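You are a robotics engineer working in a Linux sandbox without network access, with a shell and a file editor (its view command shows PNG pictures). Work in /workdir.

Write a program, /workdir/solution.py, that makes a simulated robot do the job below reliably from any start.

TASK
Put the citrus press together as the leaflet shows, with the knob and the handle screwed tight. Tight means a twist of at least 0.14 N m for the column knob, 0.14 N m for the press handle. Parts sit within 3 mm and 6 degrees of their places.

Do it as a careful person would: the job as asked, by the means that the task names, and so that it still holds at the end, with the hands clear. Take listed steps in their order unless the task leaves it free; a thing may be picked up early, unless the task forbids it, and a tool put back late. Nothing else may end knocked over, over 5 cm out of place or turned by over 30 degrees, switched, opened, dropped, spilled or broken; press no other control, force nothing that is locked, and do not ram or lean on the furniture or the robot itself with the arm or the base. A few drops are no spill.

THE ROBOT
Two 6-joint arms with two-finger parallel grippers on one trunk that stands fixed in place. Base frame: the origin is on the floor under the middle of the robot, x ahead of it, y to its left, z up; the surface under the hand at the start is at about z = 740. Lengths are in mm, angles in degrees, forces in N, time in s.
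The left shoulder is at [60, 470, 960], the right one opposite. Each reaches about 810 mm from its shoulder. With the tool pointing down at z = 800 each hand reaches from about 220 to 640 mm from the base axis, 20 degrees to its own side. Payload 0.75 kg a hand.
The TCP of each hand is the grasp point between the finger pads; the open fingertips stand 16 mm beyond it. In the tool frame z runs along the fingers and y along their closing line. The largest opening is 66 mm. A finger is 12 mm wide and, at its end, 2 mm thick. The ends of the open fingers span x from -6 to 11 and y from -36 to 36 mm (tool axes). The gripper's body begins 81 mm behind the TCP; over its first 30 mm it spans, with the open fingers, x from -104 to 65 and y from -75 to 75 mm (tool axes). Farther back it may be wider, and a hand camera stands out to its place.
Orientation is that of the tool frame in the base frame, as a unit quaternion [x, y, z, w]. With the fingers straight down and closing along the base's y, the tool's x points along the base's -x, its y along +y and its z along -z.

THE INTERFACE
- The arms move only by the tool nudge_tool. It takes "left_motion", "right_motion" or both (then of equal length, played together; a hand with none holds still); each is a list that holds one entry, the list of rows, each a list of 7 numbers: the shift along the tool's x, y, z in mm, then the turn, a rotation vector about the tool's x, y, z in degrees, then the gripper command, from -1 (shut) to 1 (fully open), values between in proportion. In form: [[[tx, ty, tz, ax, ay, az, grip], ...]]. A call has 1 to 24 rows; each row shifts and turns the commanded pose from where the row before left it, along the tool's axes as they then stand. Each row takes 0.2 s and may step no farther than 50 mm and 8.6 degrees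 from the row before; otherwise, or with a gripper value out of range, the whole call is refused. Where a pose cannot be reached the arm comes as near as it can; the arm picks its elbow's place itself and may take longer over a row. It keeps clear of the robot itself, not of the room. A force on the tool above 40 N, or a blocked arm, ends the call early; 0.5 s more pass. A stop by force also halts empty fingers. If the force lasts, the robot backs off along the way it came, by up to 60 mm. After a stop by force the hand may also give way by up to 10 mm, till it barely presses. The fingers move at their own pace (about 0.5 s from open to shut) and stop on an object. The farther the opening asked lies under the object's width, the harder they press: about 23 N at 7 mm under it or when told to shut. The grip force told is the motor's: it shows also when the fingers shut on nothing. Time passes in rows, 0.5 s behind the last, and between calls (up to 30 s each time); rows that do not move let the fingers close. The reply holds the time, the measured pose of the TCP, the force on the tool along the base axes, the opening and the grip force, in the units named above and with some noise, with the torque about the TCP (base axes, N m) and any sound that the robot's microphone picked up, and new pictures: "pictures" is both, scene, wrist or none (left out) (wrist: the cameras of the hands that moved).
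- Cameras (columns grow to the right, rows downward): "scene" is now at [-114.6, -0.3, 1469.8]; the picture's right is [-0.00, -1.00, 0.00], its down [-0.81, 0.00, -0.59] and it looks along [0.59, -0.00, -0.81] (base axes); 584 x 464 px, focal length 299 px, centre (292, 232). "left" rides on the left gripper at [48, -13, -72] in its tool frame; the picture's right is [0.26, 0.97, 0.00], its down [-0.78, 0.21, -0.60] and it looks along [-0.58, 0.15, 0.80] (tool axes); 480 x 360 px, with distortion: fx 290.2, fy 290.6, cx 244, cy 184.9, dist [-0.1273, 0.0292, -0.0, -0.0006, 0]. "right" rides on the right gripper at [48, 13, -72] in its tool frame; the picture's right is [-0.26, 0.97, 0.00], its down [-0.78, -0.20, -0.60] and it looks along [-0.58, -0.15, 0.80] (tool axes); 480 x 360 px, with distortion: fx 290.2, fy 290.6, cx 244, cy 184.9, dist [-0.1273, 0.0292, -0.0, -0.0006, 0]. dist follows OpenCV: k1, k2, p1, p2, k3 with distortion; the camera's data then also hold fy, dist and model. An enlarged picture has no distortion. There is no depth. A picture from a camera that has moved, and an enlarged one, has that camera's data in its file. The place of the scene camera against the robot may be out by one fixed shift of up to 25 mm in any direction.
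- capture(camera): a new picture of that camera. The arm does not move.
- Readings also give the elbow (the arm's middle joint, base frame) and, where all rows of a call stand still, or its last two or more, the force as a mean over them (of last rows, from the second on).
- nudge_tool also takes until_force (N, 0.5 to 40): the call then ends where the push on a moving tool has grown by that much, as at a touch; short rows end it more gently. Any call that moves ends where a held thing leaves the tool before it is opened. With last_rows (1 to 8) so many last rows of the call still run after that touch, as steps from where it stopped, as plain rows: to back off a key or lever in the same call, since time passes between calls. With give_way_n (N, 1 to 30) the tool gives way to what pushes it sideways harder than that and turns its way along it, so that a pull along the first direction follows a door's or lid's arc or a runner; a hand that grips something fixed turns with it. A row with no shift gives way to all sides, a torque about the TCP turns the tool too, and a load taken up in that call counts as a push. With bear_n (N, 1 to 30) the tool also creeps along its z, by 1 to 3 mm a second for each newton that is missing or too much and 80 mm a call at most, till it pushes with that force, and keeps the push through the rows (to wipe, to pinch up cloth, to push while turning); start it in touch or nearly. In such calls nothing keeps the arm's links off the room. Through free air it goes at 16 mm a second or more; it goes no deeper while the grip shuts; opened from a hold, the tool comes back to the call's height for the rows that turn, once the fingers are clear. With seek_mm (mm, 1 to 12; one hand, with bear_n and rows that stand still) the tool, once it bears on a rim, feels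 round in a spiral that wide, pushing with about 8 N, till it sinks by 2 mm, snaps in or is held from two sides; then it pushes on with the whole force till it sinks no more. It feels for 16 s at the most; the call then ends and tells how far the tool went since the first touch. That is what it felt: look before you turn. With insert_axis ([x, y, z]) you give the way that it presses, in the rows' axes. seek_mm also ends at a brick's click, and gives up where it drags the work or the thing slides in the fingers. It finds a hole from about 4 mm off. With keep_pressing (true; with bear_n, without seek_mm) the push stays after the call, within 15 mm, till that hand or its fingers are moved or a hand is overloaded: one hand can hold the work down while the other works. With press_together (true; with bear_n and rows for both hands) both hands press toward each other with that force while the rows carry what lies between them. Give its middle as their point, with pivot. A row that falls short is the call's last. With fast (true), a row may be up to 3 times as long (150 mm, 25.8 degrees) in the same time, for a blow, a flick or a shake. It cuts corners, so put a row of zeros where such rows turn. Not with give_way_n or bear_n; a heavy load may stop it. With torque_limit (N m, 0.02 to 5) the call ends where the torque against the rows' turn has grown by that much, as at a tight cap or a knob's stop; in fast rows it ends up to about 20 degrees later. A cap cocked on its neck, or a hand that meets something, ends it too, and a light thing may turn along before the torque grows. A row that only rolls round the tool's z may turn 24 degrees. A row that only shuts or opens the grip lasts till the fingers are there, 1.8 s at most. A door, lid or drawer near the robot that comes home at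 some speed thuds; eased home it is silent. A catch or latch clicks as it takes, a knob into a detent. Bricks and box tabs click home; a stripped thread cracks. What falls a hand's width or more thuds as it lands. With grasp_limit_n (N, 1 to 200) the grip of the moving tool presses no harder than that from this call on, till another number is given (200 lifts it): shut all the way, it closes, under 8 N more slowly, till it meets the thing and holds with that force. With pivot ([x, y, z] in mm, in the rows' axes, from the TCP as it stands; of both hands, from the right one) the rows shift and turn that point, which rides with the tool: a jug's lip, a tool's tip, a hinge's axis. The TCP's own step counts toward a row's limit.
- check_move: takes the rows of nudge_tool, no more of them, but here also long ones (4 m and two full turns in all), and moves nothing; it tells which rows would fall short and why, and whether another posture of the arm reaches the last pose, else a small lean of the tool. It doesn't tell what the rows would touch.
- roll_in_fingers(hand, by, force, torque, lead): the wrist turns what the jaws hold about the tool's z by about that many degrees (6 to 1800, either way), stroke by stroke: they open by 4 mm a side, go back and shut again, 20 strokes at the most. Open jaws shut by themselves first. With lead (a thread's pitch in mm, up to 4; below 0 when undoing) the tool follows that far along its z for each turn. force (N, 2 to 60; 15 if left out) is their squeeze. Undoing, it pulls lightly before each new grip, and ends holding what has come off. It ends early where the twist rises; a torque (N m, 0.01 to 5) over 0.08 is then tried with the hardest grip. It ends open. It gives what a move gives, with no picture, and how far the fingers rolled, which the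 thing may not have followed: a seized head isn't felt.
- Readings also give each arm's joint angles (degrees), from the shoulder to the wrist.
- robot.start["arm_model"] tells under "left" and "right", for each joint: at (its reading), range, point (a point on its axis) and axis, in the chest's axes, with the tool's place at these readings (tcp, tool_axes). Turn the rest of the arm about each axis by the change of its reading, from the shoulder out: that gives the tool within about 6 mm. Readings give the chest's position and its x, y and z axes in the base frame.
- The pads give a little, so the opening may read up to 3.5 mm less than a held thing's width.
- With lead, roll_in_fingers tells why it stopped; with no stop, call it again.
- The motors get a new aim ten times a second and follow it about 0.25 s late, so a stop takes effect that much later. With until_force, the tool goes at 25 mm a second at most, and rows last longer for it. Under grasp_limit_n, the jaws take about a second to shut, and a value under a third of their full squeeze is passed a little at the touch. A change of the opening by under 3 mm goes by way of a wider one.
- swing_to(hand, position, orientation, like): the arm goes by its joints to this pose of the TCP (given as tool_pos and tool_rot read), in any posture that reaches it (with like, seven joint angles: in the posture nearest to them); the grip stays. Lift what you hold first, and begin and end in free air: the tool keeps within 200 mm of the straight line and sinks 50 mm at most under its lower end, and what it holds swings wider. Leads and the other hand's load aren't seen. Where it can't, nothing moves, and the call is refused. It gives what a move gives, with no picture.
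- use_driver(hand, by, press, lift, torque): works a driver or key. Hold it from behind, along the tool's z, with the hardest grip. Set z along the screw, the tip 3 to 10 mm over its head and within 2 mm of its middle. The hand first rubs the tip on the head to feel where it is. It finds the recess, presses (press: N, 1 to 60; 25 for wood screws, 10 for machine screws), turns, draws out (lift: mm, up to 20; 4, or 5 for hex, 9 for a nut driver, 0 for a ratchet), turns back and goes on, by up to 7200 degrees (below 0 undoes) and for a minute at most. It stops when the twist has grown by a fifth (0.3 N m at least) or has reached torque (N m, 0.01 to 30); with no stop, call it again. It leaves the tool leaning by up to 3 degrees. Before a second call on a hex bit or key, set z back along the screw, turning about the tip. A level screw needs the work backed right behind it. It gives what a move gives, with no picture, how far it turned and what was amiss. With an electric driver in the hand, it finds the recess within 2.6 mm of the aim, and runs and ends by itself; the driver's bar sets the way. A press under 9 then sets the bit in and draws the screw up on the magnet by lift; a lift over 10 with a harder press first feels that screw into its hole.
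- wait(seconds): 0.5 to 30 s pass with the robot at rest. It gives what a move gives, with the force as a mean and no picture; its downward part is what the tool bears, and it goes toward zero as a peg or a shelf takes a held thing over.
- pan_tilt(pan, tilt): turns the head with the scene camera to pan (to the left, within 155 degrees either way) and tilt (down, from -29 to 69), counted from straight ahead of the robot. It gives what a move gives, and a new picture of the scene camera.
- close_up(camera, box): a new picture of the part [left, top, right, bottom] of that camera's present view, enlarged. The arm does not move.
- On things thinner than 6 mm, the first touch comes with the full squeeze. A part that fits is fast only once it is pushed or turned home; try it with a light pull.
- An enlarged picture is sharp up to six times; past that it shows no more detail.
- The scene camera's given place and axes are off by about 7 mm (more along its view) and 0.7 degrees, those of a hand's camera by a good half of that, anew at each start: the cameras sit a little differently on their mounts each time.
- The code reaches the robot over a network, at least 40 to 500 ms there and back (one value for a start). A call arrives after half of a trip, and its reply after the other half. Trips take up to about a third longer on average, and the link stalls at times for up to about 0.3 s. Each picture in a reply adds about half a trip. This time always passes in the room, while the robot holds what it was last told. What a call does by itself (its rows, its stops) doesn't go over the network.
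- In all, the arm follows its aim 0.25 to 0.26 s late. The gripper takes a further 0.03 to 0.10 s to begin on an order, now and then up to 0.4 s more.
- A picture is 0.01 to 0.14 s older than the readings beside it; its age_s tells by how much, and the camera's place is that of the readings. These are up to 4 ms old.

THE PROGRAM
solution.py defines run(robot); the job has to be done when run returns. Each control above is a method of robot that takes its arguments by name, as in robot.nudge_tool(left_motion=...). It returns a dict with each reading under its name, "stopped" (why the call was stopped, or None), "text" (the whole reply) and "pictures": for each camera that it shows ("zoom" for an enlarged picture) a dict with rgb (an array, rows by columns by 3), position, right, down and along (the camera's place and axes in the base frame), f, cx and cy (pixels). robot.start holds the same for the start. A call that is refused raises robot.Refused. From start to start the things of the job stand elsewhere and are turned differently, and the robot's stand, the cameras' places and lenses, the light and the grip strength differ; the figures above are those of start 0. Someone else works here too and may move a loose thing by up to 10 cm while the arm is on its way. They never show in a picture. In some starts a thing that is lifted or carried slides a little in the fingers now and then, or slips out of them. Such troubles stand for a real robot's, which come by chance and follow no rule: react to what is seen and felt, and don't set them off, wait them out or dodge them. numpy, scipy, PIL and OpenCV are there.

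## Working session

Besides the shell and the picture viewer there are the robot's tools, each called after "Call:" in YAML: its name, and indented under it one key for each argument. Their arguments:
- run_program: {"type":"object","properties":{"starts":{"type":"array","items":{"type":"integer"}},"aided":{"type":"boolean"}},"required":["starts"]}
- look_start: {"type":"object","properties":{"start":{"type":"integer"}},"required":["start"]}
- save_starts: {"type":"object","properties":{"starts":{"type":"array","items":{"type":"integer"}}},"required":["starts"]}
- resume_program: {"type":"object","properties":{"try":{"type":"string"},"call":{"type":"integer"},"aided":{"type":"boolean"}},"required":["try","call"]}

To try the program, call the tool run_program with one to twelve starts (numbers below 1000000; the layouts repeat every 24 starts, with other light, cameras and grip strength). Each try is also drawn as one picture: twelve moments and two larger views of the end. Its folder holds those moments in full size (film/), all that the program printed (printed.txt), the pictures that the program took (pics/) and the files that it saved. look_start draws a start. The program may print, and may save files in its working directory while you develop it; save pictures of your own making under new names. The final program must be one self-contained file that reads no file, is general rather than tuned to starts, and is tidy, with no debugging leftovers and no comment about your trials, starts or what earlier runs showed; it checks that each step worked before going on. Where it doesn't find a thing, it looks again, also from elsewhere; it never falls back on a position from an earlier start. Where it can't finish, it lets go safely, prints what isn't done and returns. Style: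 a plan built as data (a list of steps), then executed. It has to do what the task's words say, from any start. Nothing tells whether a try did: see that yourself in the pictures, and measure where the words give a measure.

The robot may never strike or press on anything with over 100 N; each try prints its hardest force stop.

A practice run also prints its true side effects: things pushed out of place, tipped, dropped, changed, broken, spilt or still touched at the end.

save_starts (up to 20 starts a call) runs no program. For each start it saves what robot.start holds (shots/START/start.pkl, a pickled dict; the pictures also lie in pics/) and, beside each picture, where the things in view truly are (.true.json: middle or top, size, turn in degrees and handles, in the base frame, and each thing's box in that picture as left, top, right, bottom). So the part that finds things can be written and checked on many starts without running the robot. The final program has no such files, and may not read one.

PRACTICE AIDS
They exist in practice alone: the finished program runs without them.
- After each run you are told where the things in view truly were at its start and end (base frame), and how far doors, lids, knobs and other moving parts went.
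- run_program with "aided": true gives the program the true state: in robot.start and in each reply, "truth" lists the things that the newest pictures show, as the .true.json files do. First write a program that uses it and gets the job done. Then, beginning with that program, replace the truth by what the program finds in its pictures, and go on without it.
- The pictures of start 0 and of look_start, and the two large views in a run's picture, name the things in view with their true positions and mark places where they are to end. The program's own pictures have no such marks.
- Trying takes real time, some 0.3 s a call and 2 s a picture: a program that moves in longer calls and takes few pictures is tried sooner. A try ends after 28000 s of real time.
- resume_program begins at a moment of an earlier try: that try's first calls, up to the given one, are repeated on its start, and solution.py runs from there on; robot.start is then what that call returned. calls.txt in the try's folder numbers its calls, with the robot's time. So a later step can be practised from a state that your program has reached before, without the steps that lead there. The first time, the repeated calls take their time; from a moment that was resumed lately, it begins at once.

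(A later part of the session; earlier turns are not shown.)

```bash
cd /workdir && ls -la . src dev && cat build.sh && wc -l src/*
```

```text
.:
total 120
drwxr-xr-x  9 agent agent  4096 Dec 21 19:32 .
drwxr-xr-x 22 root  root   4096 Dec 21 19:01 ..
-rwxr-xr-x  1 agent agent   242 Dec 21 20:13 build.sh
drwxr-xr-x  2 agent agent  4096 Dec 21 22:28 dev
drwxr-xr-x  2 agent agent  4096 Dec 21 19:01 pics
drwxr-xr-x 40 agent agent  4096 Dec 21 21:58 runs
drwxr-xr-x 26 agent agent  4096 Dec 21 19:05 shots
-rw-r--r--  1 agent agent 75209 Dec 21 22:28 solution.py
drwxr-xr-x  2 agent agent  4096 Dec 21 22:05 src
drwxr-xr-x  3 agent agent  4096 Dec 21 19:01 start0
drwxr-xr-x  3 agent agent  4096 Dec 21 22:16 tmp
-rw-r--r--  1 agent agent   431 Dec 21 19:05 tools_mont.py

dev:
total 336
drwxr-xr-x 2 agent agent  4096 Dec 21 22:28 .
drwxr-xr-x 9 agent agent  4096 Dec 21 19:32 ..
-rw-r--r-- 1 agent agent   219 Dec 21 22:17 all26.sh
-rw-r--r-- 1 agent agent   223 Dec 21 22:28 allp.sh
-rw-r--r-- 1 agent agent  1739 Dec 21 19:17 ba0.py
-rw-r--r-- 1 agent agent  6740 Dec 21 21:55 devtools.py
-rw-r--r-- 1 agent agent   301 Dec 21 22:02 ds.py
-rw-r--r-- 1 agent agent  2192 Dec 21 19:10 exp1.py
-rw-r--r-- 1 agent agent  1612 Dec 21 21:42 exp10.py
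-rw-r--r-- 1 agent agent   883 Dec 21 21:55 exp11.py
-rw-r--r-- 1 agent agent   731 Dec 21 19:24 exp2.py
-rw-r--r-- 1 agent agent  1632 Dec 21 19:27 exp3.py
-rw-r--r-- 1 agent agent  2927 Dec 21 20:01 exp4.py
-rw-r--r-- 1 agent agent  3300 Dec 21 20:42 exp5.py
-rw-r--r-- 1 agent agent   776 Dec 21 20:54 exp6.py
-rw-r--r-- 1 agent agent   817 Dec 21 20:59 exp7.py
-rw-r--r-- 1 agent agent  1199 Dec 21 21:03 exp8.py
-rw-r--r-- 1 agent agent   231 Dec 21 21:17 exp9.py
-rw-r--r-- 1 agent agent  1130 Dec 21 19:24 expbase.py
-rw-r--r-- 1 agent agent  1464 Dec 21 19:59 fing.py
-rw-r--r-- 1 agent agent  2274 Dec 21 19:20 fit0.py
-rw-r--r-- 1 agent agent  4001 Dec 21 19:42 geo.py
-rw-r--r-- 1 agent agent  3187 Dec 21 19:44 geo2.py
-rw-r--r-- 1 agent agent  2005 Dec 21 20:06 geo3.py
-rw-r--r-- 1 agent agent  2110 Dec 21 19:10 kin0.py
-rw-r--r-- 1 agent agent  1342 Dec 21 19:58 lag.py
-rw-r--r-- 1 agent agent 81949 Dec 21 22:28 lib.py
-rw-r--r-- 1 agent agent  2103 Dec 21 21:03 load.py
-rw-r--r-- 1 agent agent  2438 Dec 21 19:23 obs0.py
-rw-r--r-- 1 agent agent  2242 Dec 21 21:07 plan0.py
-rw-r--r-- 1 agent agent  1565 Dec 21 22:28 plan1.py
-rw-r--r-- 1 agent agent  1011 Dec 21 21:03 plot.py
-rw-r--r-- 1 agent agent  5116 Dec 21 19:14 reg0.py
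-rw-r--r-- 1 agent agent  2983 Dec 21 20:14 shapefit.py
-rw-r--r-- 1 agent agent   609 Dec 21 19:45 t1.py
-rw-r--r-- 1 agent agent  2933 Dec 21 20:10 t10.py
-rw-r--r-- 1 agent agent   572 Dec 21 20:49 t11.py
-rw-r--r-- 1 agent agent   401 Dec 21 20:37 t12.py
-rw-r--r-- 1 agent agent   742 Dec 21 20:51 t13.py
-rw-r--r-- 1 agent agent   783 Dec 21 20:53 t14.py
-rw-r--r-- 1 agent agent  1456 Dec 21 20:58 t15.py
-rw-r--r-- 1 agent agent  1057 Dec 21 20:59 t16.py
-rw-r--r-- 1 agent agent   457 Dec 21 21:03 t17.py
-rw-r--r-- 1 agent agent   712 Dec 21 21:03 t18.py
-rw-r--r-- 1 agent agent   932 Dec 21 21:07 t19.py
-rw-r--r-- 1 agent agent  1624 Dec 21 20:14 t2.py
-rw-r--r-- 1 agent agent   511 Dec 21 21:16 t20.py
-rw-r--r-- 1 agent agent   712 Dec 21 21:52 t21.py
-rw-r--r-- 1 agent agent  2412 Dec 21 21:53 t22.py
-rw-r--r-- 1 agent agent   763 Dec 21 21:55 t23.py
-rw-r--r-- 1 agent agent  1092 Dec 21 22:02 t24.py
-rw-r--r-- 1 agent agent   662 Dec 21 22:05 t25.py
-rw-r--r-- 1 agent agent  1090 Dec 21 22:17 t26.py
-rw-r--r-- 1 agent agent   924 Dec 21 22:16 t27.py
-rw-r--r-- 1 agent agent   216 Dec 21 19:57 t3.py
-rw-r--r-- 1 agent agent    41 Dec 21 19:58 t4.py
-rw-r--r-- 1 agent agent   734 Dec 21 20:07 t5.py
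-rw-r--r-- 1 agent agent  1297 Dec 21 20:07 t6.py
-rw-r--r-- 1 agent agent  1308 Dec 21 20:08 t7.py
-rw-r--r-- 1 agent agent   960 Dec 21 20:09 t8.py
-rw-r--r-- 1 agent agent  1991 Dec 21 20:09 t9.py
-rw-r--r-- 1 agent agent   956 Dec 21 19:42 vis.py

src:
total 100
drwxr-xr-x 2 agent agent  4096 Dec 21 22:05 .
drwxr-xr-x 9 agent agent  4096 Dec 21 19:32 ..
-rw-r--r-- 1 agent agent  2673 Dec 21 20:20 00_head.py
-rw-r--r-- 1 agent agent  3218 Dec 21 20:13 10_chain.py
-rw-r--r-- 1 agent agent 10827 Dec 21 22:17 20_view.py
-rw-r--r-- 1 agent agent  7037 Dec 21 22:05 30_shape.py
-rw-r--r-- 1 agent agent  3992 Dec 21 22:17 35_parts.py
-rw-r--r-- 1 agent agent  6263 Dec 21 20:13 40_fit.py
-rw-r--r-- 1 agent agent 10421 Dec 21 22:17 45_find.py
-rw-r--r-- 1 agent agent  8686 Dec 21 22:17 50_rig.py
-rw-r--r-- 1 agent agent 14661 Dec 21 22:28 55_plan.py
-rw-r--r-- 1 agent agent  6542 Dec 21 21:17 70_work.py
-rw-r--r-- 1 agent agent   889 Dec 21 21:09 75_job.py
#!/bin/bash
# usage: build.sh [experiment file]   -> solution.py ; always refreshes dev/lib.py
cd /workdir; cat src/*.py dev/devtools.py > dev/lib.py
if [ -n "$1" ]; then cat dev/lib.py "$1" > solution.py; else cat src/*.py > solution.py; fi
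   95 src/00_head.py
   66 src/10_chain.py
  227 src/20_view.py
  137 src/30_shape.py
   70 src/35_parts.py
  125 src/40_fit.py
  204 src/45_find.py
  184 src/50_rig.py
  308 src/55_plan.py
  130 src/70_work.py
   25 src/75_job.py
 1571 total
```

```bash
cd /workdir && cat src/00_head.py src/10_chain.py src/20_view.py src/30_shape.py
```

```text
"""Put the citrus press together as its leaflet shows.

The program first calibrates cameras and arms against the veins of the table top. It finds
the parts by fitting their shapes to pictures, plans a grip for each, carries it to its place,
guides it home and checks by eye that it sits there. Lengths are in mm, angles in degrees.
"""
import copy
import itertools
from dataclasses import dataclass, field
from functools import cached_property

import cv2
import numpy as np
from numpy.lib.stride_tricks import sliding_window_view
from scipy.linalg import block_diag
from scipy.signal import fftconvolve
from scipy.spatial import ConvexHull, cKDTree
from scipy.spatial.transform import Rotation

SIDES = ("left", "right")
TABLE = 740.0


class Trouble(Exception):
    """Something did not go as planned."""


# ---------------------------------------------------------------- geometry

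def unit(v):
    return v / np.maximum(np.linalg.norm(v, axis=-1, keepdims=True), 1e-12)


def shift(x=0.0, y=0.0, z=0.0):
    """Pose (4 x 4) of a pure shift; arrays give a stack of poses."""
    x, y, z = np.broadcast_arrays(x, y, z)
    T = np.tile(np.eye(4), x.shape + (1, 1))
    T[..., :3, 3] = np.stack([x, y, z], -1)
    return T


def about(axis, angle):
    """Pose of a turn about axis "x", "y" or "z"; an array gives a stack of poses."""
    a = np.radians(angle)
    i, j = {"x": (1, 2), "y": (2, 0), "z": (0, 1)}[axis]
    T = np.tile(np.eye(4), np.shape(a) + (1, 1))
    T[..., i, i] = T[..., j, j] = np.cos(a)
    T[..., j, i] = np.sin(a)
    T[..., i, j] = -np.sin(a)
    return T


def from_twist(d):
    """Pose from six numbers: a shift and a rotation vector."""
    T = shift(*d[:3])
    T[:3, :3] = cv2.Rodrigues(np.radians(np.asarray(d[3:], float)))[0]
    return T


def to_twist(T):
    turn = Rotation.from_matrix(T[..., :3, :3]).as_rotvec(degrees=True)
    return np.concatenate([T[..., :3, 3], turn], -1)


def from_axes(axes, position):
    T = shift(*position)
    u, _, v = np.linalg.svd(np.transpose(axes))
    T[:3, :3] = u @ v
    return T


def inverse(T):
    return np.linalg.inv(T)


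def move(T, points):
    """The points carried by a pose, or by each of a stack of poses."""
    points = np.asarray(points, float)
    if points.ndim == 1:
        return T[..., :3, :3] @ points + T[..., :3, 3]
    return points @ np.swapaxes(T[..., :3, :3], -1, -2) + T[..., None, :3, 3]


def heading(T):
    return np.degrees(np.arctan2(T[..., 1, 0], T[..., 0, 0]))


def angle_between(a, b):
    return np.degrees(np.arccos(np.clip((unit(a) * unit(b)).sum(-1), -1, 1)))


def wrap(angle, period=360.0):
    return (angle + period / 2) % period - period / 2


# ---------------------------------------------------------------- kinematics

JOINTS = [0, 1, 3, 4, 5, 6]     # the third of the seven angles in a reading is no joint


class Chain:
    """Waist, shoulder, elbow and a three-joint wrist, measured off the robot's arm model."""

    def __init__(self, model, chest):
        points = np.array(model["point"])
        self.limits = np.array(model["range"])[JOINTS]
        self.root = shift(*(points[1] + np.round(chest)))
        self.sign = np.sign(model["axis"][0][2])
        upper = points[3] - points[1]
        self.upper = np.linalg.norm(upper)
        self.bend = angle_between(upper, np.array([0, 0, 1.0])) * np.sign(upper[0]) - model["at"][1]
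        self.fore = np.linalg.norm(points[5] - points[3])
        self.hand = np.linalg.norm(model["tcp"] - points[5])

    def frames(self, q):
        """Poses of the elbow, the wrist and the tool."""
        q = np.moveaxis(np.asarray(q, float), -1, 0)
        elbow = (self.root @ about("z", self.sign * q[0]) @ about("y", q[1] + self.bend)
                 @ shift(z=self.upper) @ about("y", q[2] - self.bend - 90))
        wrist = elbow @ shift(self.fore) @ about("x", self.sign * q[3])
        tool = (wrist @ about("y", q[4]) @ about("x", self.sign * q[5])
                @ shift(self.hand) @ about("y", 90))
        return elbow, wrist, tool

    def tool(self, q):
        return self.frames(q)[2]

    def postures(self, T):
        """Joint angles for both turns of the wrist (last but one axis); NaN beyond reach."""
        T = inverse(self.root) @ T
        wrist = T[..., :3, 3] - self.hand * T[..., :3, 2]
        d = np.linalg.norm(wrist, axis=-1)
        a, b = self.upper, self.fore
        with np.errstate(invalid="ignore"):
            at_shoulder = np.degrees(np.arccos((a * a + d * d - b * b) / (2 * a * d)))
            at_wrist = np.degrees(np.arccos((b * b + d * d - a * a) / (2 * b * d)))
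        azimuth = np.degrees(np.arctan2(wrist[..., 1], wrist[..., 0]))
        rise = np.degrees(np.arcsin(wrist[..., 2] / d))
        shoulder = 90 - rise - at_shoulder - self.bend
        pitch = at_wrist - rise
        M = about("y", -pitch) @ about("z", -azimuth) @ T @ about("y", -90)
        found = []
        for s in (1, -1):
            hand = np.degrees([self.sign * np.arctan2(s * M[..., 1, 0], -s * M[..., 2, 0]),
                               s * np.arccos(np.clip(M[..., 0, 0], -1, 1)),
                               self.sign * np.arctan2(s * M[..., 0, 1], s * M[..., 0, 2])])
            found.append(np.stack([self.sign * azimuth, shoulder, pitch - shoulder + 90, *hand], -1))
        return np.stack(found, -2)

    def solve(self, T, near):
        """The posture for this tool pose that lies nearest to the given one."""
        near = np.asarray(near, float)[..., None, :]
        q = near + wrap(self.postures(T) - near)
        pick = np.nan_to_num(np.abs(q - near).sum(-1)).argmin(-1)
        return np.take_along_axis(q, pick[..., None, None], -2)[..., 0, :]

    def jacobian(self, q):
        """Shift and turn of the tool, in its own axes, for each degree of each joint."""
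        return to_twist(inverse(self.tool(q)) @ self.tool(q + 0.01 * np.eye(6))).T / 0.01


# ---------------------------------------------------------------- pictures

class View:
    """One picture with its lens and the pose of its camera."""

    def __init__(self, picture):
        self.rgb = picture["rgb"]
        self.size = np.array(self.rgb.shape[1::-1])
        self.told = from_axes([picture[k] for k in ("right", "down", "along")], picture["position"])
        self.pose = self.told
        self.focal = np.array([picture["f"], picture.get("fy", picture["f"])])
        self.centre = np.array([picture["cx"], picture["cy"]]) - 0.5
        self.dist = np.array(picture.get("dist", np.zeros(5)), float)
        self.side = None        # the hand that carries the camera, if any
        self.hands = {}         # side -> (joint readings, finger gap) when it was taken
        self.frames = {}        # side -> poses of the elbow, the wrist and the tool then

    @property
    def eye(self):
        return self.pose[:3, 3]

    @cached_property
    def light(self):
        """The picture with its gamma undone, so that a blurred edge stays in its place."""
        return blur((self.rgb / 255.0) ** 2.2, 0.7)

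    @cached_property
    def slopes(self):
        """Slopes of the brightness to the right and downward, for each colour."""
        return [cv2.Sobel(self.light, -1, *order, scale=1 / 8) for order in ((1, 0), (0, 1))]

    def pixels(self, local):
        """Pixels of points given in the camera's own axes."""
        depth = np.maximum(local[..., 2], 1e-3)
        x, y = local[..., 0] / depth, local[..., 1] / depth
        if self.dist.any():
            k1, k2, p1, p2, _ = self.dist
            r2 = np.minimum(x * x + y * y, 2.0)
            gain = 1 + k1 * r2 + k2 * r2 * r2 + 2 * (p1 * y + p2 * x)
            x, y = gain * x + p2 * r2, gain * y + p1 * r2
        return np.stack([x, y], -1) * self.focal + self.centre

    def project(self, points):
        return self.pixels((np.asarray(points, float) - self.eye) @ self.pose[:3, :3])

    def inside(self, pixels, border=2):
        within = (pixels >= border) & (pixels < self.size - 1 - border)
        return within[..., 0] & within[..., 1]

    def sample(self, image, pixels):
        pixels = np.asarray(pixels, np.float32)
        return cv2.remap(image, pixels[..., 0], pixels[..., 1], cv2.INTER_LINEAR,
                         borderMode=cv2.BORDER_REPLICATE)

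    def on_level(self, pixel, z):
        """The point at height z that an undistorted picture shows at this pixel."""
        return meet_level(self.pose, np.append((pixel - self.centre) / self.focal, 1), z)


def meet_level(camera, rays, z):
    """Where rays, given in a camera's axes, meet the level z."""
    d = rays @ camera[:3, :3].T
    return camera[:3, 3] + d * (z - camera[2, 3]) / d[..., 2:]


def log_colour(rgb):
    return np.log(rgb.astype(np.float32) + 6)


def chroma(colour):
    return colour[..., :2] - colour[..., 1:]


def blur(image, sigma):
    return cv2.GaussianBlur(np.asarray(image, np.float32), (0, 0), sigma)


# ---------------------------------------------------------------- calibration

WORK_AREA = ((190, 790), (-600, 690))       # x and y range that the arms can serve


class TableMap:
    """The veins of the table top as the scene camera sees them, laid out flat."""

    def __init__(self, views, step):
        self.step, self.camera = step, views[0].pose
        x, y = np.meshgrid(*[np.arange(*span, step) for span in WORK_AREA], indexing="ij")
        self.grid = np.stack([x, y, np.full(x.shape, TABLE)], -1)
        colour, seen = np.zeros(self.grid.shape, np.float32), np.zeros(x.shape, bool)
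        for view in views:
            flat, shown = self.flatten(view)
            both = shown & seen
            if both.any():
                flat += np.median(colour[both] - flat[both], axis=0)
            colour[shown & ~seen] = flat[shown & ~seen]
            seen |= shown
        self.veins, self.bare = self.find_veins(colour, seen, seen)

    def flatten(self, view):
        local = (self.grid - view.eye) @ view.pose[:3, :3]
        pixels = view.pixels(local)
        shown = view.inside(pixels) & (local[..., 2] > 30)
        if view.side:
            shown &= np.linalg.norm(local, axis=-1) < min(600, 3.5 * (view.eye[2] - TABLE))
        return view.sample(blur(log_colour(view.rgb), self.step / 3), pixels), shown

    def find_veins(self, colour, shown, likely):
        """Fine contrast of the cells that have the table's colour, and which cells those are."""
        light = colour.mean(-1)
        top = colour[likely & (light >= np.percentile(light[likely], 55))]
        top = np.median(top, axis=0)
        bare = shown & (np.abs(chroma(colour - top)).max(-1) < 0.12) & (light > top.mean() - 0.6)
        bare = cv2.erode(bare.astype(np.uint8), np.ones((int(8 / self.step),) * 2)).astype(np.float32)
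        fine, broad = (blur(light * bare, s / self.step) / (blur(bare, s / self.step) + 1e-6)
                       for s in (self.step, 7.5))
        return np.clip((fine - broad) * bare, -0.08, 0.08), bare

    def match(self, view, patch, search, tolerance):
        """Rays of a hand picture and of the scene camera to the same veins, with their weights."""
        colour, shown = self.flatten(view)
        likely = shown & (self.bare > 0)
        if likely.sum() < 400:
            return None
        veins, bare = self.find_veins(colour, shown, likely)
        half, reach = int(patch / 2 / self.step), int(search / self.step)
        marks, masks = (sliding_window_view(image, (2 * half + 1,) * 2)[::half, ::half] for image in (veins, bare))
        rich = (masks.mean((2, 3)) > 0.6) & (marks.std((2, 3)) > 0.004)
        if rich.sum() < 10:
            return None
        marks, masks = marks[rich][:, ::-1, ::-1], masks[rich][:, ::-1, ::-1]
        near = sliding_window_view(np.pad(self.veins, reach), (2 * (half + reach) + 1,) * 2)[::half, ::half][rich]
        power = fftconvolve(near * near, masks, "valid", (1, 2)).clip(0) + 1e-3
        likes = fftconvolve(near, marks, "valid", (1, 2)) / np.sqrt(power * (marks ** 2).sum((1, 2), keepdims=True))
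        found = []
        for like, here in zip(likes, self.grid[tuple(half * (np.argwhere(rich).T + 1))]):
            a, b = np.unravel_index(like.argmax(), like.shape)
            if like[a, b] < 0.6 or min(a, b) == 0 or max(a, b) == 2 * reach:
                continue
            w = like[a - 1:a + 2, b - 1:b + 2]
            mixed = (w[0, 2] + w[2, 0] - w[0, 0] - w[2, 2]) / 4
            sharp = np.array([[2 * w[1, 1] - w[0, 1] - w[2, 1], mixed], [mixed, 2 * w[1, 1] - w[1, 0] - w[1, 2]]])
            if np.linalg.eigvalsh(sharp)[0] > 0.01:
                peak = np.linalg.solve(sharp, [w[2, 1] - w[0, 1], w[1, 2] - w[1, 0]]) / 2 + [a, b] - reach
                weight = np.linalg.cholesky(sharp / (1.1 - like[a, b])).T / self.step
                found.append((here, here + [*peak * self.step, 0], weight))
        if len(found) < 10:
            return None
        here, there, weight = map(np.array, zip(*found))
        _, agree = cv2.findHomography(here[:, :2], there[:, :2], cv2.RANSAC, tolerance)
        agree = agree.ravel() > 0
        if agree.sum() < 10:
            return None
        return move(inverse(view.pose), here[agree]), move(inverse(self.camera), there[agree]), weight[agree]


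def robust_step(residuals, x, spread, scale):
    """Solve the linearised problem, with outliers weighted down and x held to zero by its spread."""
    r = residuals(x)
    J = np.array([residuals(x + d) - r for d in 0.01 * np.eye(len(x))]) / 0.01
    prior, step = np.diag((0.5 / spread) ** 2), np.zeros(len(x))
    for width in np.geomspace(8 * scale, scale, 10):
        weighted = J / (1 + ((r + step @ J) / width) ** 2)
        step = -np.linalg.solve(weighted @ J.T + prior, weighted @ r + prior @ x)
    return x + step


class Calibration:
    """Errors of the scene camera's pose and, for each arm, of its joint readings, its camera and its foot."""

    SPREAD = np.array([20] * 3 + [1] * 3 + 2 * ([2.5] * 6 + [3.5, 3.5, 6] + [0.4] * 3 + [3, 3, 1.5] + [0.3] * 2))

    def __init__(self, start):
        self.told_chains, self.told_mounts = {}, {}
        for side in SIDES:
            model = start["arm_model"][side]
            self.told_chains[side] = Chain(model, start["chest position"])
            tool = from_axes(model["tool_axes"], model["tcp"] + np.round(start["chest position"]))
            self.told_mounts[side] = inverse(tool) @ View(start["pictures"][side]).told
        self.assume(np.zeros(len(self.SPREAD)))

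    def assume(self, errors):
        self.errors, self.scene = errors, from_twist(errors[:6])
        self.offsets, self.mounts, self.chains = {}, {}, {}
        for side, own in zip(SIDES, errors[6:].reshape(2, -1)):
            self.offsets[side] = own[:6]
            self.mounts[side] = self.told_mounts[side] @ from_twist(own[6:12])
            self.chains[side] = copy.copy(self.told_chains[side])
            self.chains[side].root = self.told_chains[side].root @ from_twist([*own[12:], 0])

    def camera(self, view):
        if view.side is None:
            return view.told @ self.scene
        return self.chains[view.side].tool(view.hands[view.side][0] + self.offsets[view.side]) @ self.mounts[view.side]

    def place(self, view):
        """Note in a view where its camera and the arms truly were."""
        view.pose = self.camera(view)
        view.frames = {side: self.chains[side].frames(view.hands[side][0] + self.offsets[side]) for side in SIDES}
        return view

    def adjust(self, scene, looks):
        """Make the hand pictures agree with the scene pictures on where the veins lie."""
        for step, patch, search, tolerance in ((3, 66, 75, 7), (1.5, 42, 12, 3), (1.5, 36, 5, 1.5)):
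            for view in scene + looks:
                self.place(view)
            table = TableMap(scene, step)
            pairs = [(view, table.match(view, patch, search, tolerance)) for view in looks]
            pairs = [(view, rays) for view, rays in pairs if rays]

            def gaps(view, rays):
                here = meet_level(self.camera(view), rays[0], TABLE)
                there = meet_level(self.camera(scene[0]), rays[1], TABLE)
                return np.einsum("nij,nj->ni", rays[2], (here - there)[:, :2])

            def residuals(errors):
                self.assume(errors)
                return np.concatenate([gaps(*pair).ravel() for pair in pairs])

            for scale in (2.0, 0.5, 0.25) if pairs else ():
                self.assume(robust_step(residuals, self.errors, self.SPREAD, scale))
        for view in scene + looks:
            self.place(view)
        good = [view.side for view, rays in pairs if np.median(np.abs(gaps(view, rays))) < 0.3]
        return {side: good.count(side) for side in SIDES}


# ---------------------------------------------------------------- shapes

def lathe(profile, x=0.0, sides=40):
    """A solid of revolution as a stack of rings; the profile lists (radius, height)."""
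    a = np.linspace(0, 2 * np.pi, sides, endpoint=False)
    return np.array([np.c_[x + r * np.cos(a), r * np.sin(a), np.full(sides, z)] for r, z in profile])


def tube(inner, outer, z, x=0.0):
    seam = ((inner + outer) / 2, z[0])
    return lathe([seam, (outer, z[0]), (outer, z[1]), (inner, z[1]), (inner, z[0]), seam], x)


def loft(*sections):
    """A solid through rectangles (x0, x1, y0, y1, z), listed with rising z."""
    rings = [[(x0, y0, z), (x1, y0, z), (x1, y1, z), (x0, y1, z)] for x0, x1, y0, y1, z in sections]
    return capped(np.array(rings, float))


def box(x, y, z):
    return loft((*x, *y, z[0]), (*x, *y, z[1]))


def capped(rings):
    ends = np.broadcast_to(rings[[0, -1]].mean(1, keepdims=True), (2,) + rings.shape[1:])
    return np.concatenate([ends[:1], rings, ends[1:]])


def slab(corners, z):
    """A plate whose corners (x, y, radius) are rounded."""
    corners = np.array(corners, float)
    side = np.diff(corners[:, :2], axis=0, append=corners[:1, :2])
    out = np.arctan2(-side[:, 0], side[:, 1])
    outline = []
    for (x, y, radius), a, b in zip(corners, np.roll(out, 1), out):
        half = (b - a) % (2 * np.pi) / 2
        centre = np.array([x, y]) - radius / np.cos(half) * np.array([np.cos(a + half), np.sin(a + half)])
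        outline += [centre + radius * np.array([np.cos(t), np.sin(t)]) for t in np.linspace(a, a + 2 * half, 7)]
    return capped(np.array([[(x, y, height) for x, y in outline] for height in z]))


def coil(radius, wire, course):
    """A wound wire; course lists (turns, height) along it."""
    turns = np.arange(0, course[-1][0] + 1e-6, 1 / 16)
    a, b = 2 * np.pi * turns[:, None], np.linspace(0, 2 * np.pi, 12, endpoint=False)
    r = radius + wire * np.cos(b)
    z = np.interp(turns, *np.transpose(course))[:, None] - wire * np.sin(b)
    return capped(np.stack([r * np.cos(a), r * np.sin(a), z], -1))


class Mesh:
    """Faces and edges of a union of solids, each given as a stack of rings."""

    def __init__(self, solids, spacing=4.0):
        self.spacing = spacing
        faces, ends, normals, source = [], [], [], []
        for index, rings in enumerate(solids):
            a, d = rings[:-1], rings[1:]
            b, c = np.roll(a, -1, 1), np.roll(d, -1, 1)
            normal = unit(np.cross(c - a, d - b))
            faces += [np.stack(corners, -2).reshape(-1, 3, 3) for corners in ((a, b, c), (a, c, d))]
            for pair, beside in (((a[1:], b[1:]), (normal[:-1], normal[1:])),
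                                 ((a, d), (normal, np.roll(normal, 1, 1)))):
                ends.append(np.stack(pair, -2).reshape(-1, 2, 3))
                normals.append(np.stack(beside, -2).reshape(-1, 2, 3))
                source += [index] * len(ends[-1])
        faces = np.concatenate(faces)
        normal = np.cross(faces[:, 1] - faces[:, 0], faces[:, 2] - faces[:, 0])
        real = np.linalg.norm(normal, axis=1) > 1e-6
        self.faces, self.face_normals = faces[real], normal[real]
        ends, normals = np.concatenate(ends), np.concatenate(normals)
        real = normals.any(-1).all(-1)
        self.ends, self.normals, self.source = ends[real], normals[real], np.array(source)[real]
        self.sharp = (self.normals[:, 0] * self.normals[:, 1]).sum(1) < np.cos(np.radians(38))
        corners = self.faces.reshape(-1, 3)
        self.middle = (corners.min(0) + corners.max(0)) / 2
        self.radius = np.linalg.norm(corners - self.middle, axis=1).max()
        self.hull = corners[ConvexHull(corners).vertices]

    @cached_property
    def skin(self):
        """Points spread over the surface and along its edges."""
        rng = np.random.default_rng(0)
        area = np.linalg.norm(self.face_normals, axis=1) / 2
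        count = int(6 * area.sum() / self.spacing ** 2)
        spread = np.einsum("nk,nkj->nj", rng.dirichlet([0.7] * 3, count),
                           rng.choice(self.faces, count, p=area / area.sum()))
        points = np.concatenate([self.faces.reshape(-1, 3), spread])
        return points[np.unique(np.round(points / self.spacing), axis=0, return_index=True)[1]]

    def resting(self, tilt=0, way=0):
        """The pose in which it lies on the level z = 0, tipped toward one side, with its middle over the origin."""
        pose = about("y", tilt) @ about("z", -way) @ shift(*-self.middle)
        return shift(z=-move(pose, self.hull)[:, 2].min()) @ pose

    def hides(self, eye, points, slack=1.0):
        """Which points lie behind the mesh, seen from the eye (all in the mesh's axes)."""
        rays = points - eye
        length = np.linalg.norm(rays, axis=1)
        hidden = np.zeros(len(points), bool)
        near = np.linalg.norm(np.cross(rays, self.middle - eye), axis=1) < self.radius * length
        front = ((eye - self.faces[:, 0]) * self.face_normals).sum(1) > 1e-3
        if near.any() and front.any():
            basis = np.linalg.inv(np.swapaxes(self.faces[front] - eye, 1, 2)).astype(np.float32)
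            a, b, c = (basis[:, k] @ rays[near].T.astype(np.float32) for k in range(3))
            behind = a + b + c > 1 + slack / length[near]
            hidden[near] = (behind & (np.minimum(np.minimum(a, b), c) > 0)).any(0)
        return hidden

    def contour(self, view, seen, count):
        """Points on the outline and the sharp edges, with their directions; seen is the pose in the camera's axes."""
        eye = inverse(seen)[:3, 3]
        facing = np.einsum("nkj,nj->nk", self.normals, eye - self.ends[:, 0]) > 0
        outline = facing[:, 0] != facing[:, 1]
        index = np.flatnonzero(outline | (self.sharp & facing.all(1)))
        ends = move(seen, self.ends[index])
        pixels = view.pixels(ends)
        length = np.linalg.norm(pixels[:, 1] - pixels[:, 0], axis=1) * (ends[..., 2] > 10).all(1)
        length *= (pixels.max(1) > 0).all(1) & (pixels.min(1) < view.size).all(1)
        run = np.concatenate([[0], np.cumsum(length)])
        marks = np.arange(1, run[-1], max(2.5, run[-1] / count))
        k = np.searchsorted(run, marks) - 1
        index, part = index[k], ((marks - run[k]) / length[k])[:, None]
        along = self.ends[index, 1] - self.ends[index, 0]
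        points = self.ends[index, 0] + part * along
        shown = ~self.hides(eye, points + 0.05 * self.normals[index].sum(1))
        return points[shown], unit(along[shown]), self.source[index[shown]], outline[index[shown]]

    def silhouette(self, view, pose):
        local = move(inverse(view.pose) @ pose, self.faces)
        front = ((move(inverse(pose), view.eye) - self.faces[:, 0]) * self.face_normals).sum(1) > 0
        mask = np.zeros(view.size[::-1], np.uint8)
        for face in np.round(view.pixels(local[front & (local[..., 2] > 10).all(1)]) * 8).astype(np.int32):
            cv2.fillConvexPoly(mask, face, 1, shift=3)
        return mask > 0
```

```bash
cd /workdir && cat src/35_parts.py src/40_fit.py
```

```text
# ---------------------------------------------------------------- the press, the things round it and the arms

SPAN = 95.0         # from the column's axis to that of the cup, the ring and the dome
COLUMN_TOP, STUD = 256.0, 12.0


def rod(radius, z, x=0.0):
    return lathe([(0, z[0]), (radius, z[0]), (radius, z[1]), (0, z[1])], x)


def hub(radius, height):
    """A round sleeve and its square hole."""
    return [rod(radius, (0, height)), box((-9.35, 9.35), (-9.35, 9.35), (-0.02, height + 0.02))]


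def stud(z, x=0.0):
    return lathe([(0, z), (3.8, z), (3.8, z + STUD - 1.4), (2.6, z + STUD), (0, z + STUD)], x, 16)


SHAPES = {name: Mesh(solids) for name, solids in {
    "base": [slab([(-36.4, -49.4, 24), (156.4, -74.4, 39), (156.4, 74.4, 39), (-36.4, 49.4, 24)], (0.5, 15)),
             box((-8.8, 8.8), (-8.8, 8.8), (15, COLUMN_TOP)), stud(COLUMN_TOP),
             lathe([(30.5, 14.9), (33.2, 14.9), (32.6, 17.5), (29.55, 17.5), (27.8, 14.9), (30.5, 14.9)], SPAN)],
    "sleeve": hub(18, 90),
    "cup": [lathe([(0, 0), (26, 0), (29, 56), (28.4, 56), (25.4, 0.8), (0, 0.8)])],
    "bracket": [*hub(21, 28), tube(40, 48, (0, 10), SPAN), box((17, 50), (-10.8, 10.8), (0.02, 9.8))],
    "funnel": [lathe([(5, 0), (6, 0), (6, 9.6), (37, 23.8), (38.6, 35.8), (46, 35.8), (46, 52), (45.6, 52),
                      (45.6, 36.2), (38.1, 36.2), (36.5, 24), (5, 10), (5, 0)])],
    "strainer": [lathe([(0, 0), (41.7, 0), (41.7, 1), (24.2, 1), (23.2, 12), (19.3, 23), (12.8, 34), (5.4, 40.8),
                        (0, 43)])],
    "spring": [coil(16.1, 1.6, [(0, 1.7), (1, 3.5), (8.5, 70), (9.5, 73.4)])],
    "head": [*hub(21, 44), box((17, 107.8), (-11, 11), (30.5, 43.6)), stud(43.6, 85),
             lathe([(0, 0), (40, 0), (37.5, 10), (31.7, 19), (22.4, 27), (12, 31.5), (0, 33)], SPAN)],
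    "knob": [lathe([(0, 0), (12, 0), (12, 15.5), (16.5, 15.5), (16.5, 29), (0, 29)])],
    "handle": [lathe([(0, 0), (8.8, 0), (9.1, 12), (7.6, 20.5), (12.3, 40.5), (13.4, 85), (13, 90), (11.3, 93.6),
                      (7.5, 96.5), (0, 98)])],
    "drying ring": [tube(40.4, 49, (0, 40))],
    "peg board": [box((-64.5, 64.5), (-35, 35), (0, 11.5)), rod(3.4, (11.5, 20), -35), rod(3.4, (11.5, 20), 35)],
}.items()}
SHAPES["leaflet"] = Mesh([move(about("y", 29), solid) for solid in (
    box((0, 2), (-210, 210), (0, 302)),
    *[box((-0.1, 1), (y, y + 100), (z, z + 132.5)) for y in np.arange(-201, 101, 100.6) for z in (7, 140)])], 7)


def finger(sign):
    """One finger of two struts; y counts from the face of its tip."""
    sections = [((-22, -18), (20, 24), (7, 27), -63), ((-27.3, -18), (21, 28.5), (6.5, 27), -57),
                ((-26, -16), (15, 27), (5.8, 26.5), -50), ((-20.5, -11.5), (9.5, 18.5), (4.5, 24), -38),
                ((-7.6, 2), (2, 12), (1.3, 8), -4.5), ((-1.5, 3.5), (3.5, 8.5), (-0.5, 1.5), 13.5)]
    struts = [loft(*[(*xs[k], *sorted(sign * np.array(y)), z) for *xs, y, z in sections]) for k in (0, 1)]
    return Mesh([*struts, box((-20, 20), sorted((7 * sign, 27 * sign)), (-79, -60))], 5)


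FINGERS = {sign: finger(sign) for sign in (1, -1)}
PALM = Mesh([box((-19, 19), (-75, 75), (-100, -79)), box((-32, 32), (-60, 60), (-104, -100)),
             box((-40, 13), (-19, 19), (-137, -88)), box((-66, -40), (-13, 13), (-137, -118)),
             loft((-102, -96, -24, 24, -96), (-111, -61, -24, 24, -114), (-115, -63, -24, 24, -122),
                  (-80, -70, -24, 24, -142)),
             box((19, 65), (-26, 26), (-97, -73)),
             lathe([(0, -235), (38, -215), (38, -137), (0, -137)], sides=12)], 12)
FOREARM = Mesh([move(about("y", 90), lathe([(0, -30), (40, -20), (40, 40), (24, 60), (24, 160), (38, 190),
                                            (38, 300), (0, 300)], sides=10))], 18)


def arm_pieces(frames, gap):
    """Meshes and poses of an arm's fingers, palm and forearm."""
    elbow, _, tool = frames
    return [*[(FINGERS[sign], tool @ shift(y=sign * gap / 2)) for sign in (1, -1)], (PALM, tool), (FOREARM, elbow)]


# ---------------------------------------------------------------- fitting shapes to pictures

class Edges:
    """A shape's contour points in one view, and the picture's edges found beside them."""

    def __init__(self, view, camera, mesh, pose, screens, reach, count):
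        self.seen = inverse(camera) @ pose
        points, along, source, outline = mesh.contour(view, self.seen, count)
        pixels = view.pixels(move(self.seen, points))
        shown = view.inside(pixels, 4)
        for screen, where in screens:
            back = inverse(where)
            shown[shown] = ~screen.hides(move(back, camera[:3, 3]), move(back @ pose, points[shown]))
        self.view, self.total = view, len(points)
        self.points, self.pixels = points[shown], pixels[shown]
        self.source, self.outline = source[shown], outline[shown]
        self.along = unit(view.pixels(move(self.seen, self.points + 0.1 * along[shown])) - self.pixels)
        self.across = self.along[:, ::-1] * [1, -1]
        self.steps = np.arange(-reach - 1.5, reach + 1.6, 0.5)
        self.strength = np.zeros((len(self.points), len(self.steps)))
        self.found = self.strength + self.steps
        if len(self.points):
            self.search()

    def search(self):
        line = self.pixels[:, None] + self.steps[:, None] * self.across[:, None]
        slope = [sum(self.view.sample(image, line + d * self.along[:, None]) for d in (-1, 0, 1)) / 3
                 for image in self.view.slopes]
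        cross, beside = (np.linalg.norm(np.einsum("knsc,nk->nsc", slope, v), axis=-1)
                         for v in (self.across, self.along))
        before, after = np.roll(cross, 1, 1), np.roll(cross, -1, 1)
        peak = (cross > before) & (cross >= after) & (cross > 2 * beside) & self.view.inside(line)
        peak[:, [0, -1]] = False
        faint = 0.07 * self.view.sample(self.view.light, line).mean(-1) + 0.002
        self.strength = peak * cross ** 2 / (cross ** 2 + faint ** 2)
        self.found += peak * 0.25 * (after - before) / np.maximum(2 * cross - before - after, 1e-9)

    def offsets(self, local):
        """How far the points, given in the camera's axes, have come from where they were sampled."""
        return ((self.view.pixels(local) - self.pixels) * self.across).sum(-1)

    def pull(self, offsets, width):
        """Each point's distance to the edges near it, and the trust that this deserves."""
        gap = self.found - offsets[:, None]
        vote = self.strength ** 2 * np.exp(-0.5 * (gap / width) ** 2)
        total = vote.sum(1)
        return (vote * gap).sum(1) / (total + 1e-9), total / (total + 0.15)

    def support(self, width=1.0):
        """For each point, how clearly the picture has an edge right there."""
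        return (self.strength * np.exp(-0.5 * (self.found / width) ** 2)).max(1)


@dataclass(eq=False)
class Thing:
    """A shape and its pose: in the base frame, or in the tool frame of the arm that holds it."""

    name: str
    pose: np.ndarray
    holder: str = None

    @property
    def mesh(self):
        return SHAPES[self.name]

    def frame(self, view):
        return np.eye(4) if self.holder is None else view.frames[self.holder][2]

    def where(self, view):
        return self.frame(view) @ self.pose


def screens(view, things):
    """Meshes and poses of all that may hide something in this view."""
    found = [(thing.mesh, thing.where(view)) for thing in things]
    for side, frames in view.frames.items():
        found += arm_pieces(frames, view.hands[side][1])[:2 if side == view.side else 4]
    return found


def doubt(pose, aside, up, lean, turn):
    """How far a pose may be off, sideways and upward in the room, as a matrix that gives twists."""
    return np.kron(np.eye(2), pose[:3, :3].T) @ np.diag([aside, aside, up, lean, lean, turn])


def fit(doubts, views, others=(), reaches=(8, 4, 2), count=400):
    """Move things, each as far as its doubt allows, till their contours lie on the pictures' edges.

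    Each camera may give a little too, so that what one picture shows side by side is measured
    more finely than the calibration would allow. Returns each thing's edges in each view.
    """
    things = list(doubts)
    cameras = [view.pose for view in views]
    give = [np.diag([1.0] * 3 + [0.15] * 3 if view.side else [1.0] * 3 + [0.03] * 3) for view in views]
    prior = 4 * np.linalg.inv(block_diag(*[d @ d.T for d in [*doubts.values(), *give]]))
    anchors = inverse(np.array([thing.pose for thing in things] + cameras))
    probes = np.array([from_twist(d) for d in 0.01 * np.eye(6)])

    def find_edges(reach):
        return {(i, j): Edges(view, cameras[j], thing.mesh, thing.where(view),
                              screens(view, {*things, *others} - {thing}), reach, count)
                for i, thing in enumerate(things) for j, view in enumerate(views)}

    for reach in reaches:
        found = {key: edges for key, edges in find_edges(reach).items() if len(edges.points)}
        for width in np.geomspace(0.7 * reach, max(0.6, 0.2 * reach), 5):
            known = prior.copy()
            drive = -prior @ to_twist(anchors @ [*[thing.pose for thing in things], *cameras]).ravel()
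            for (i, j), edges in found.items():
                seen = inverse(cameras[j]) @ things[i].where(views[j])
                offsets = edges.offsets(move(np.concatenate([[seen], seen @ probes, inverse(probes) @ seen]), edges.points))
                gap, trust = edges.pull(offsets[0], width)
                slope = (offsets[1:] - offsets[0]) / 0.01
                weighted = slope * trust / (0.7 + 0.5 * width) ** 2
                index = np.r_[6 * i + np.arange(6), 6 * (len(things) + j) + np.arange(6)]
                known[np.ix_(index, index)] += weighted @ slope.T
                drive[index] += weighted @ gap
            steps = [from_twist(step) for step in np.linalg.solve(known, drive).reshape(-1, 6)]
            for thing, step in zip(things, steps):
                thing.pose = thing.pose @ step
            cameras = [camera @ step for camera, step in zip(cameras, steps[len(things):])]
    found = find_edges(reaches[-1])
    return {thing: [found[i, j] for j in range(len(views))] for i, thing in enumerate(things)}
```

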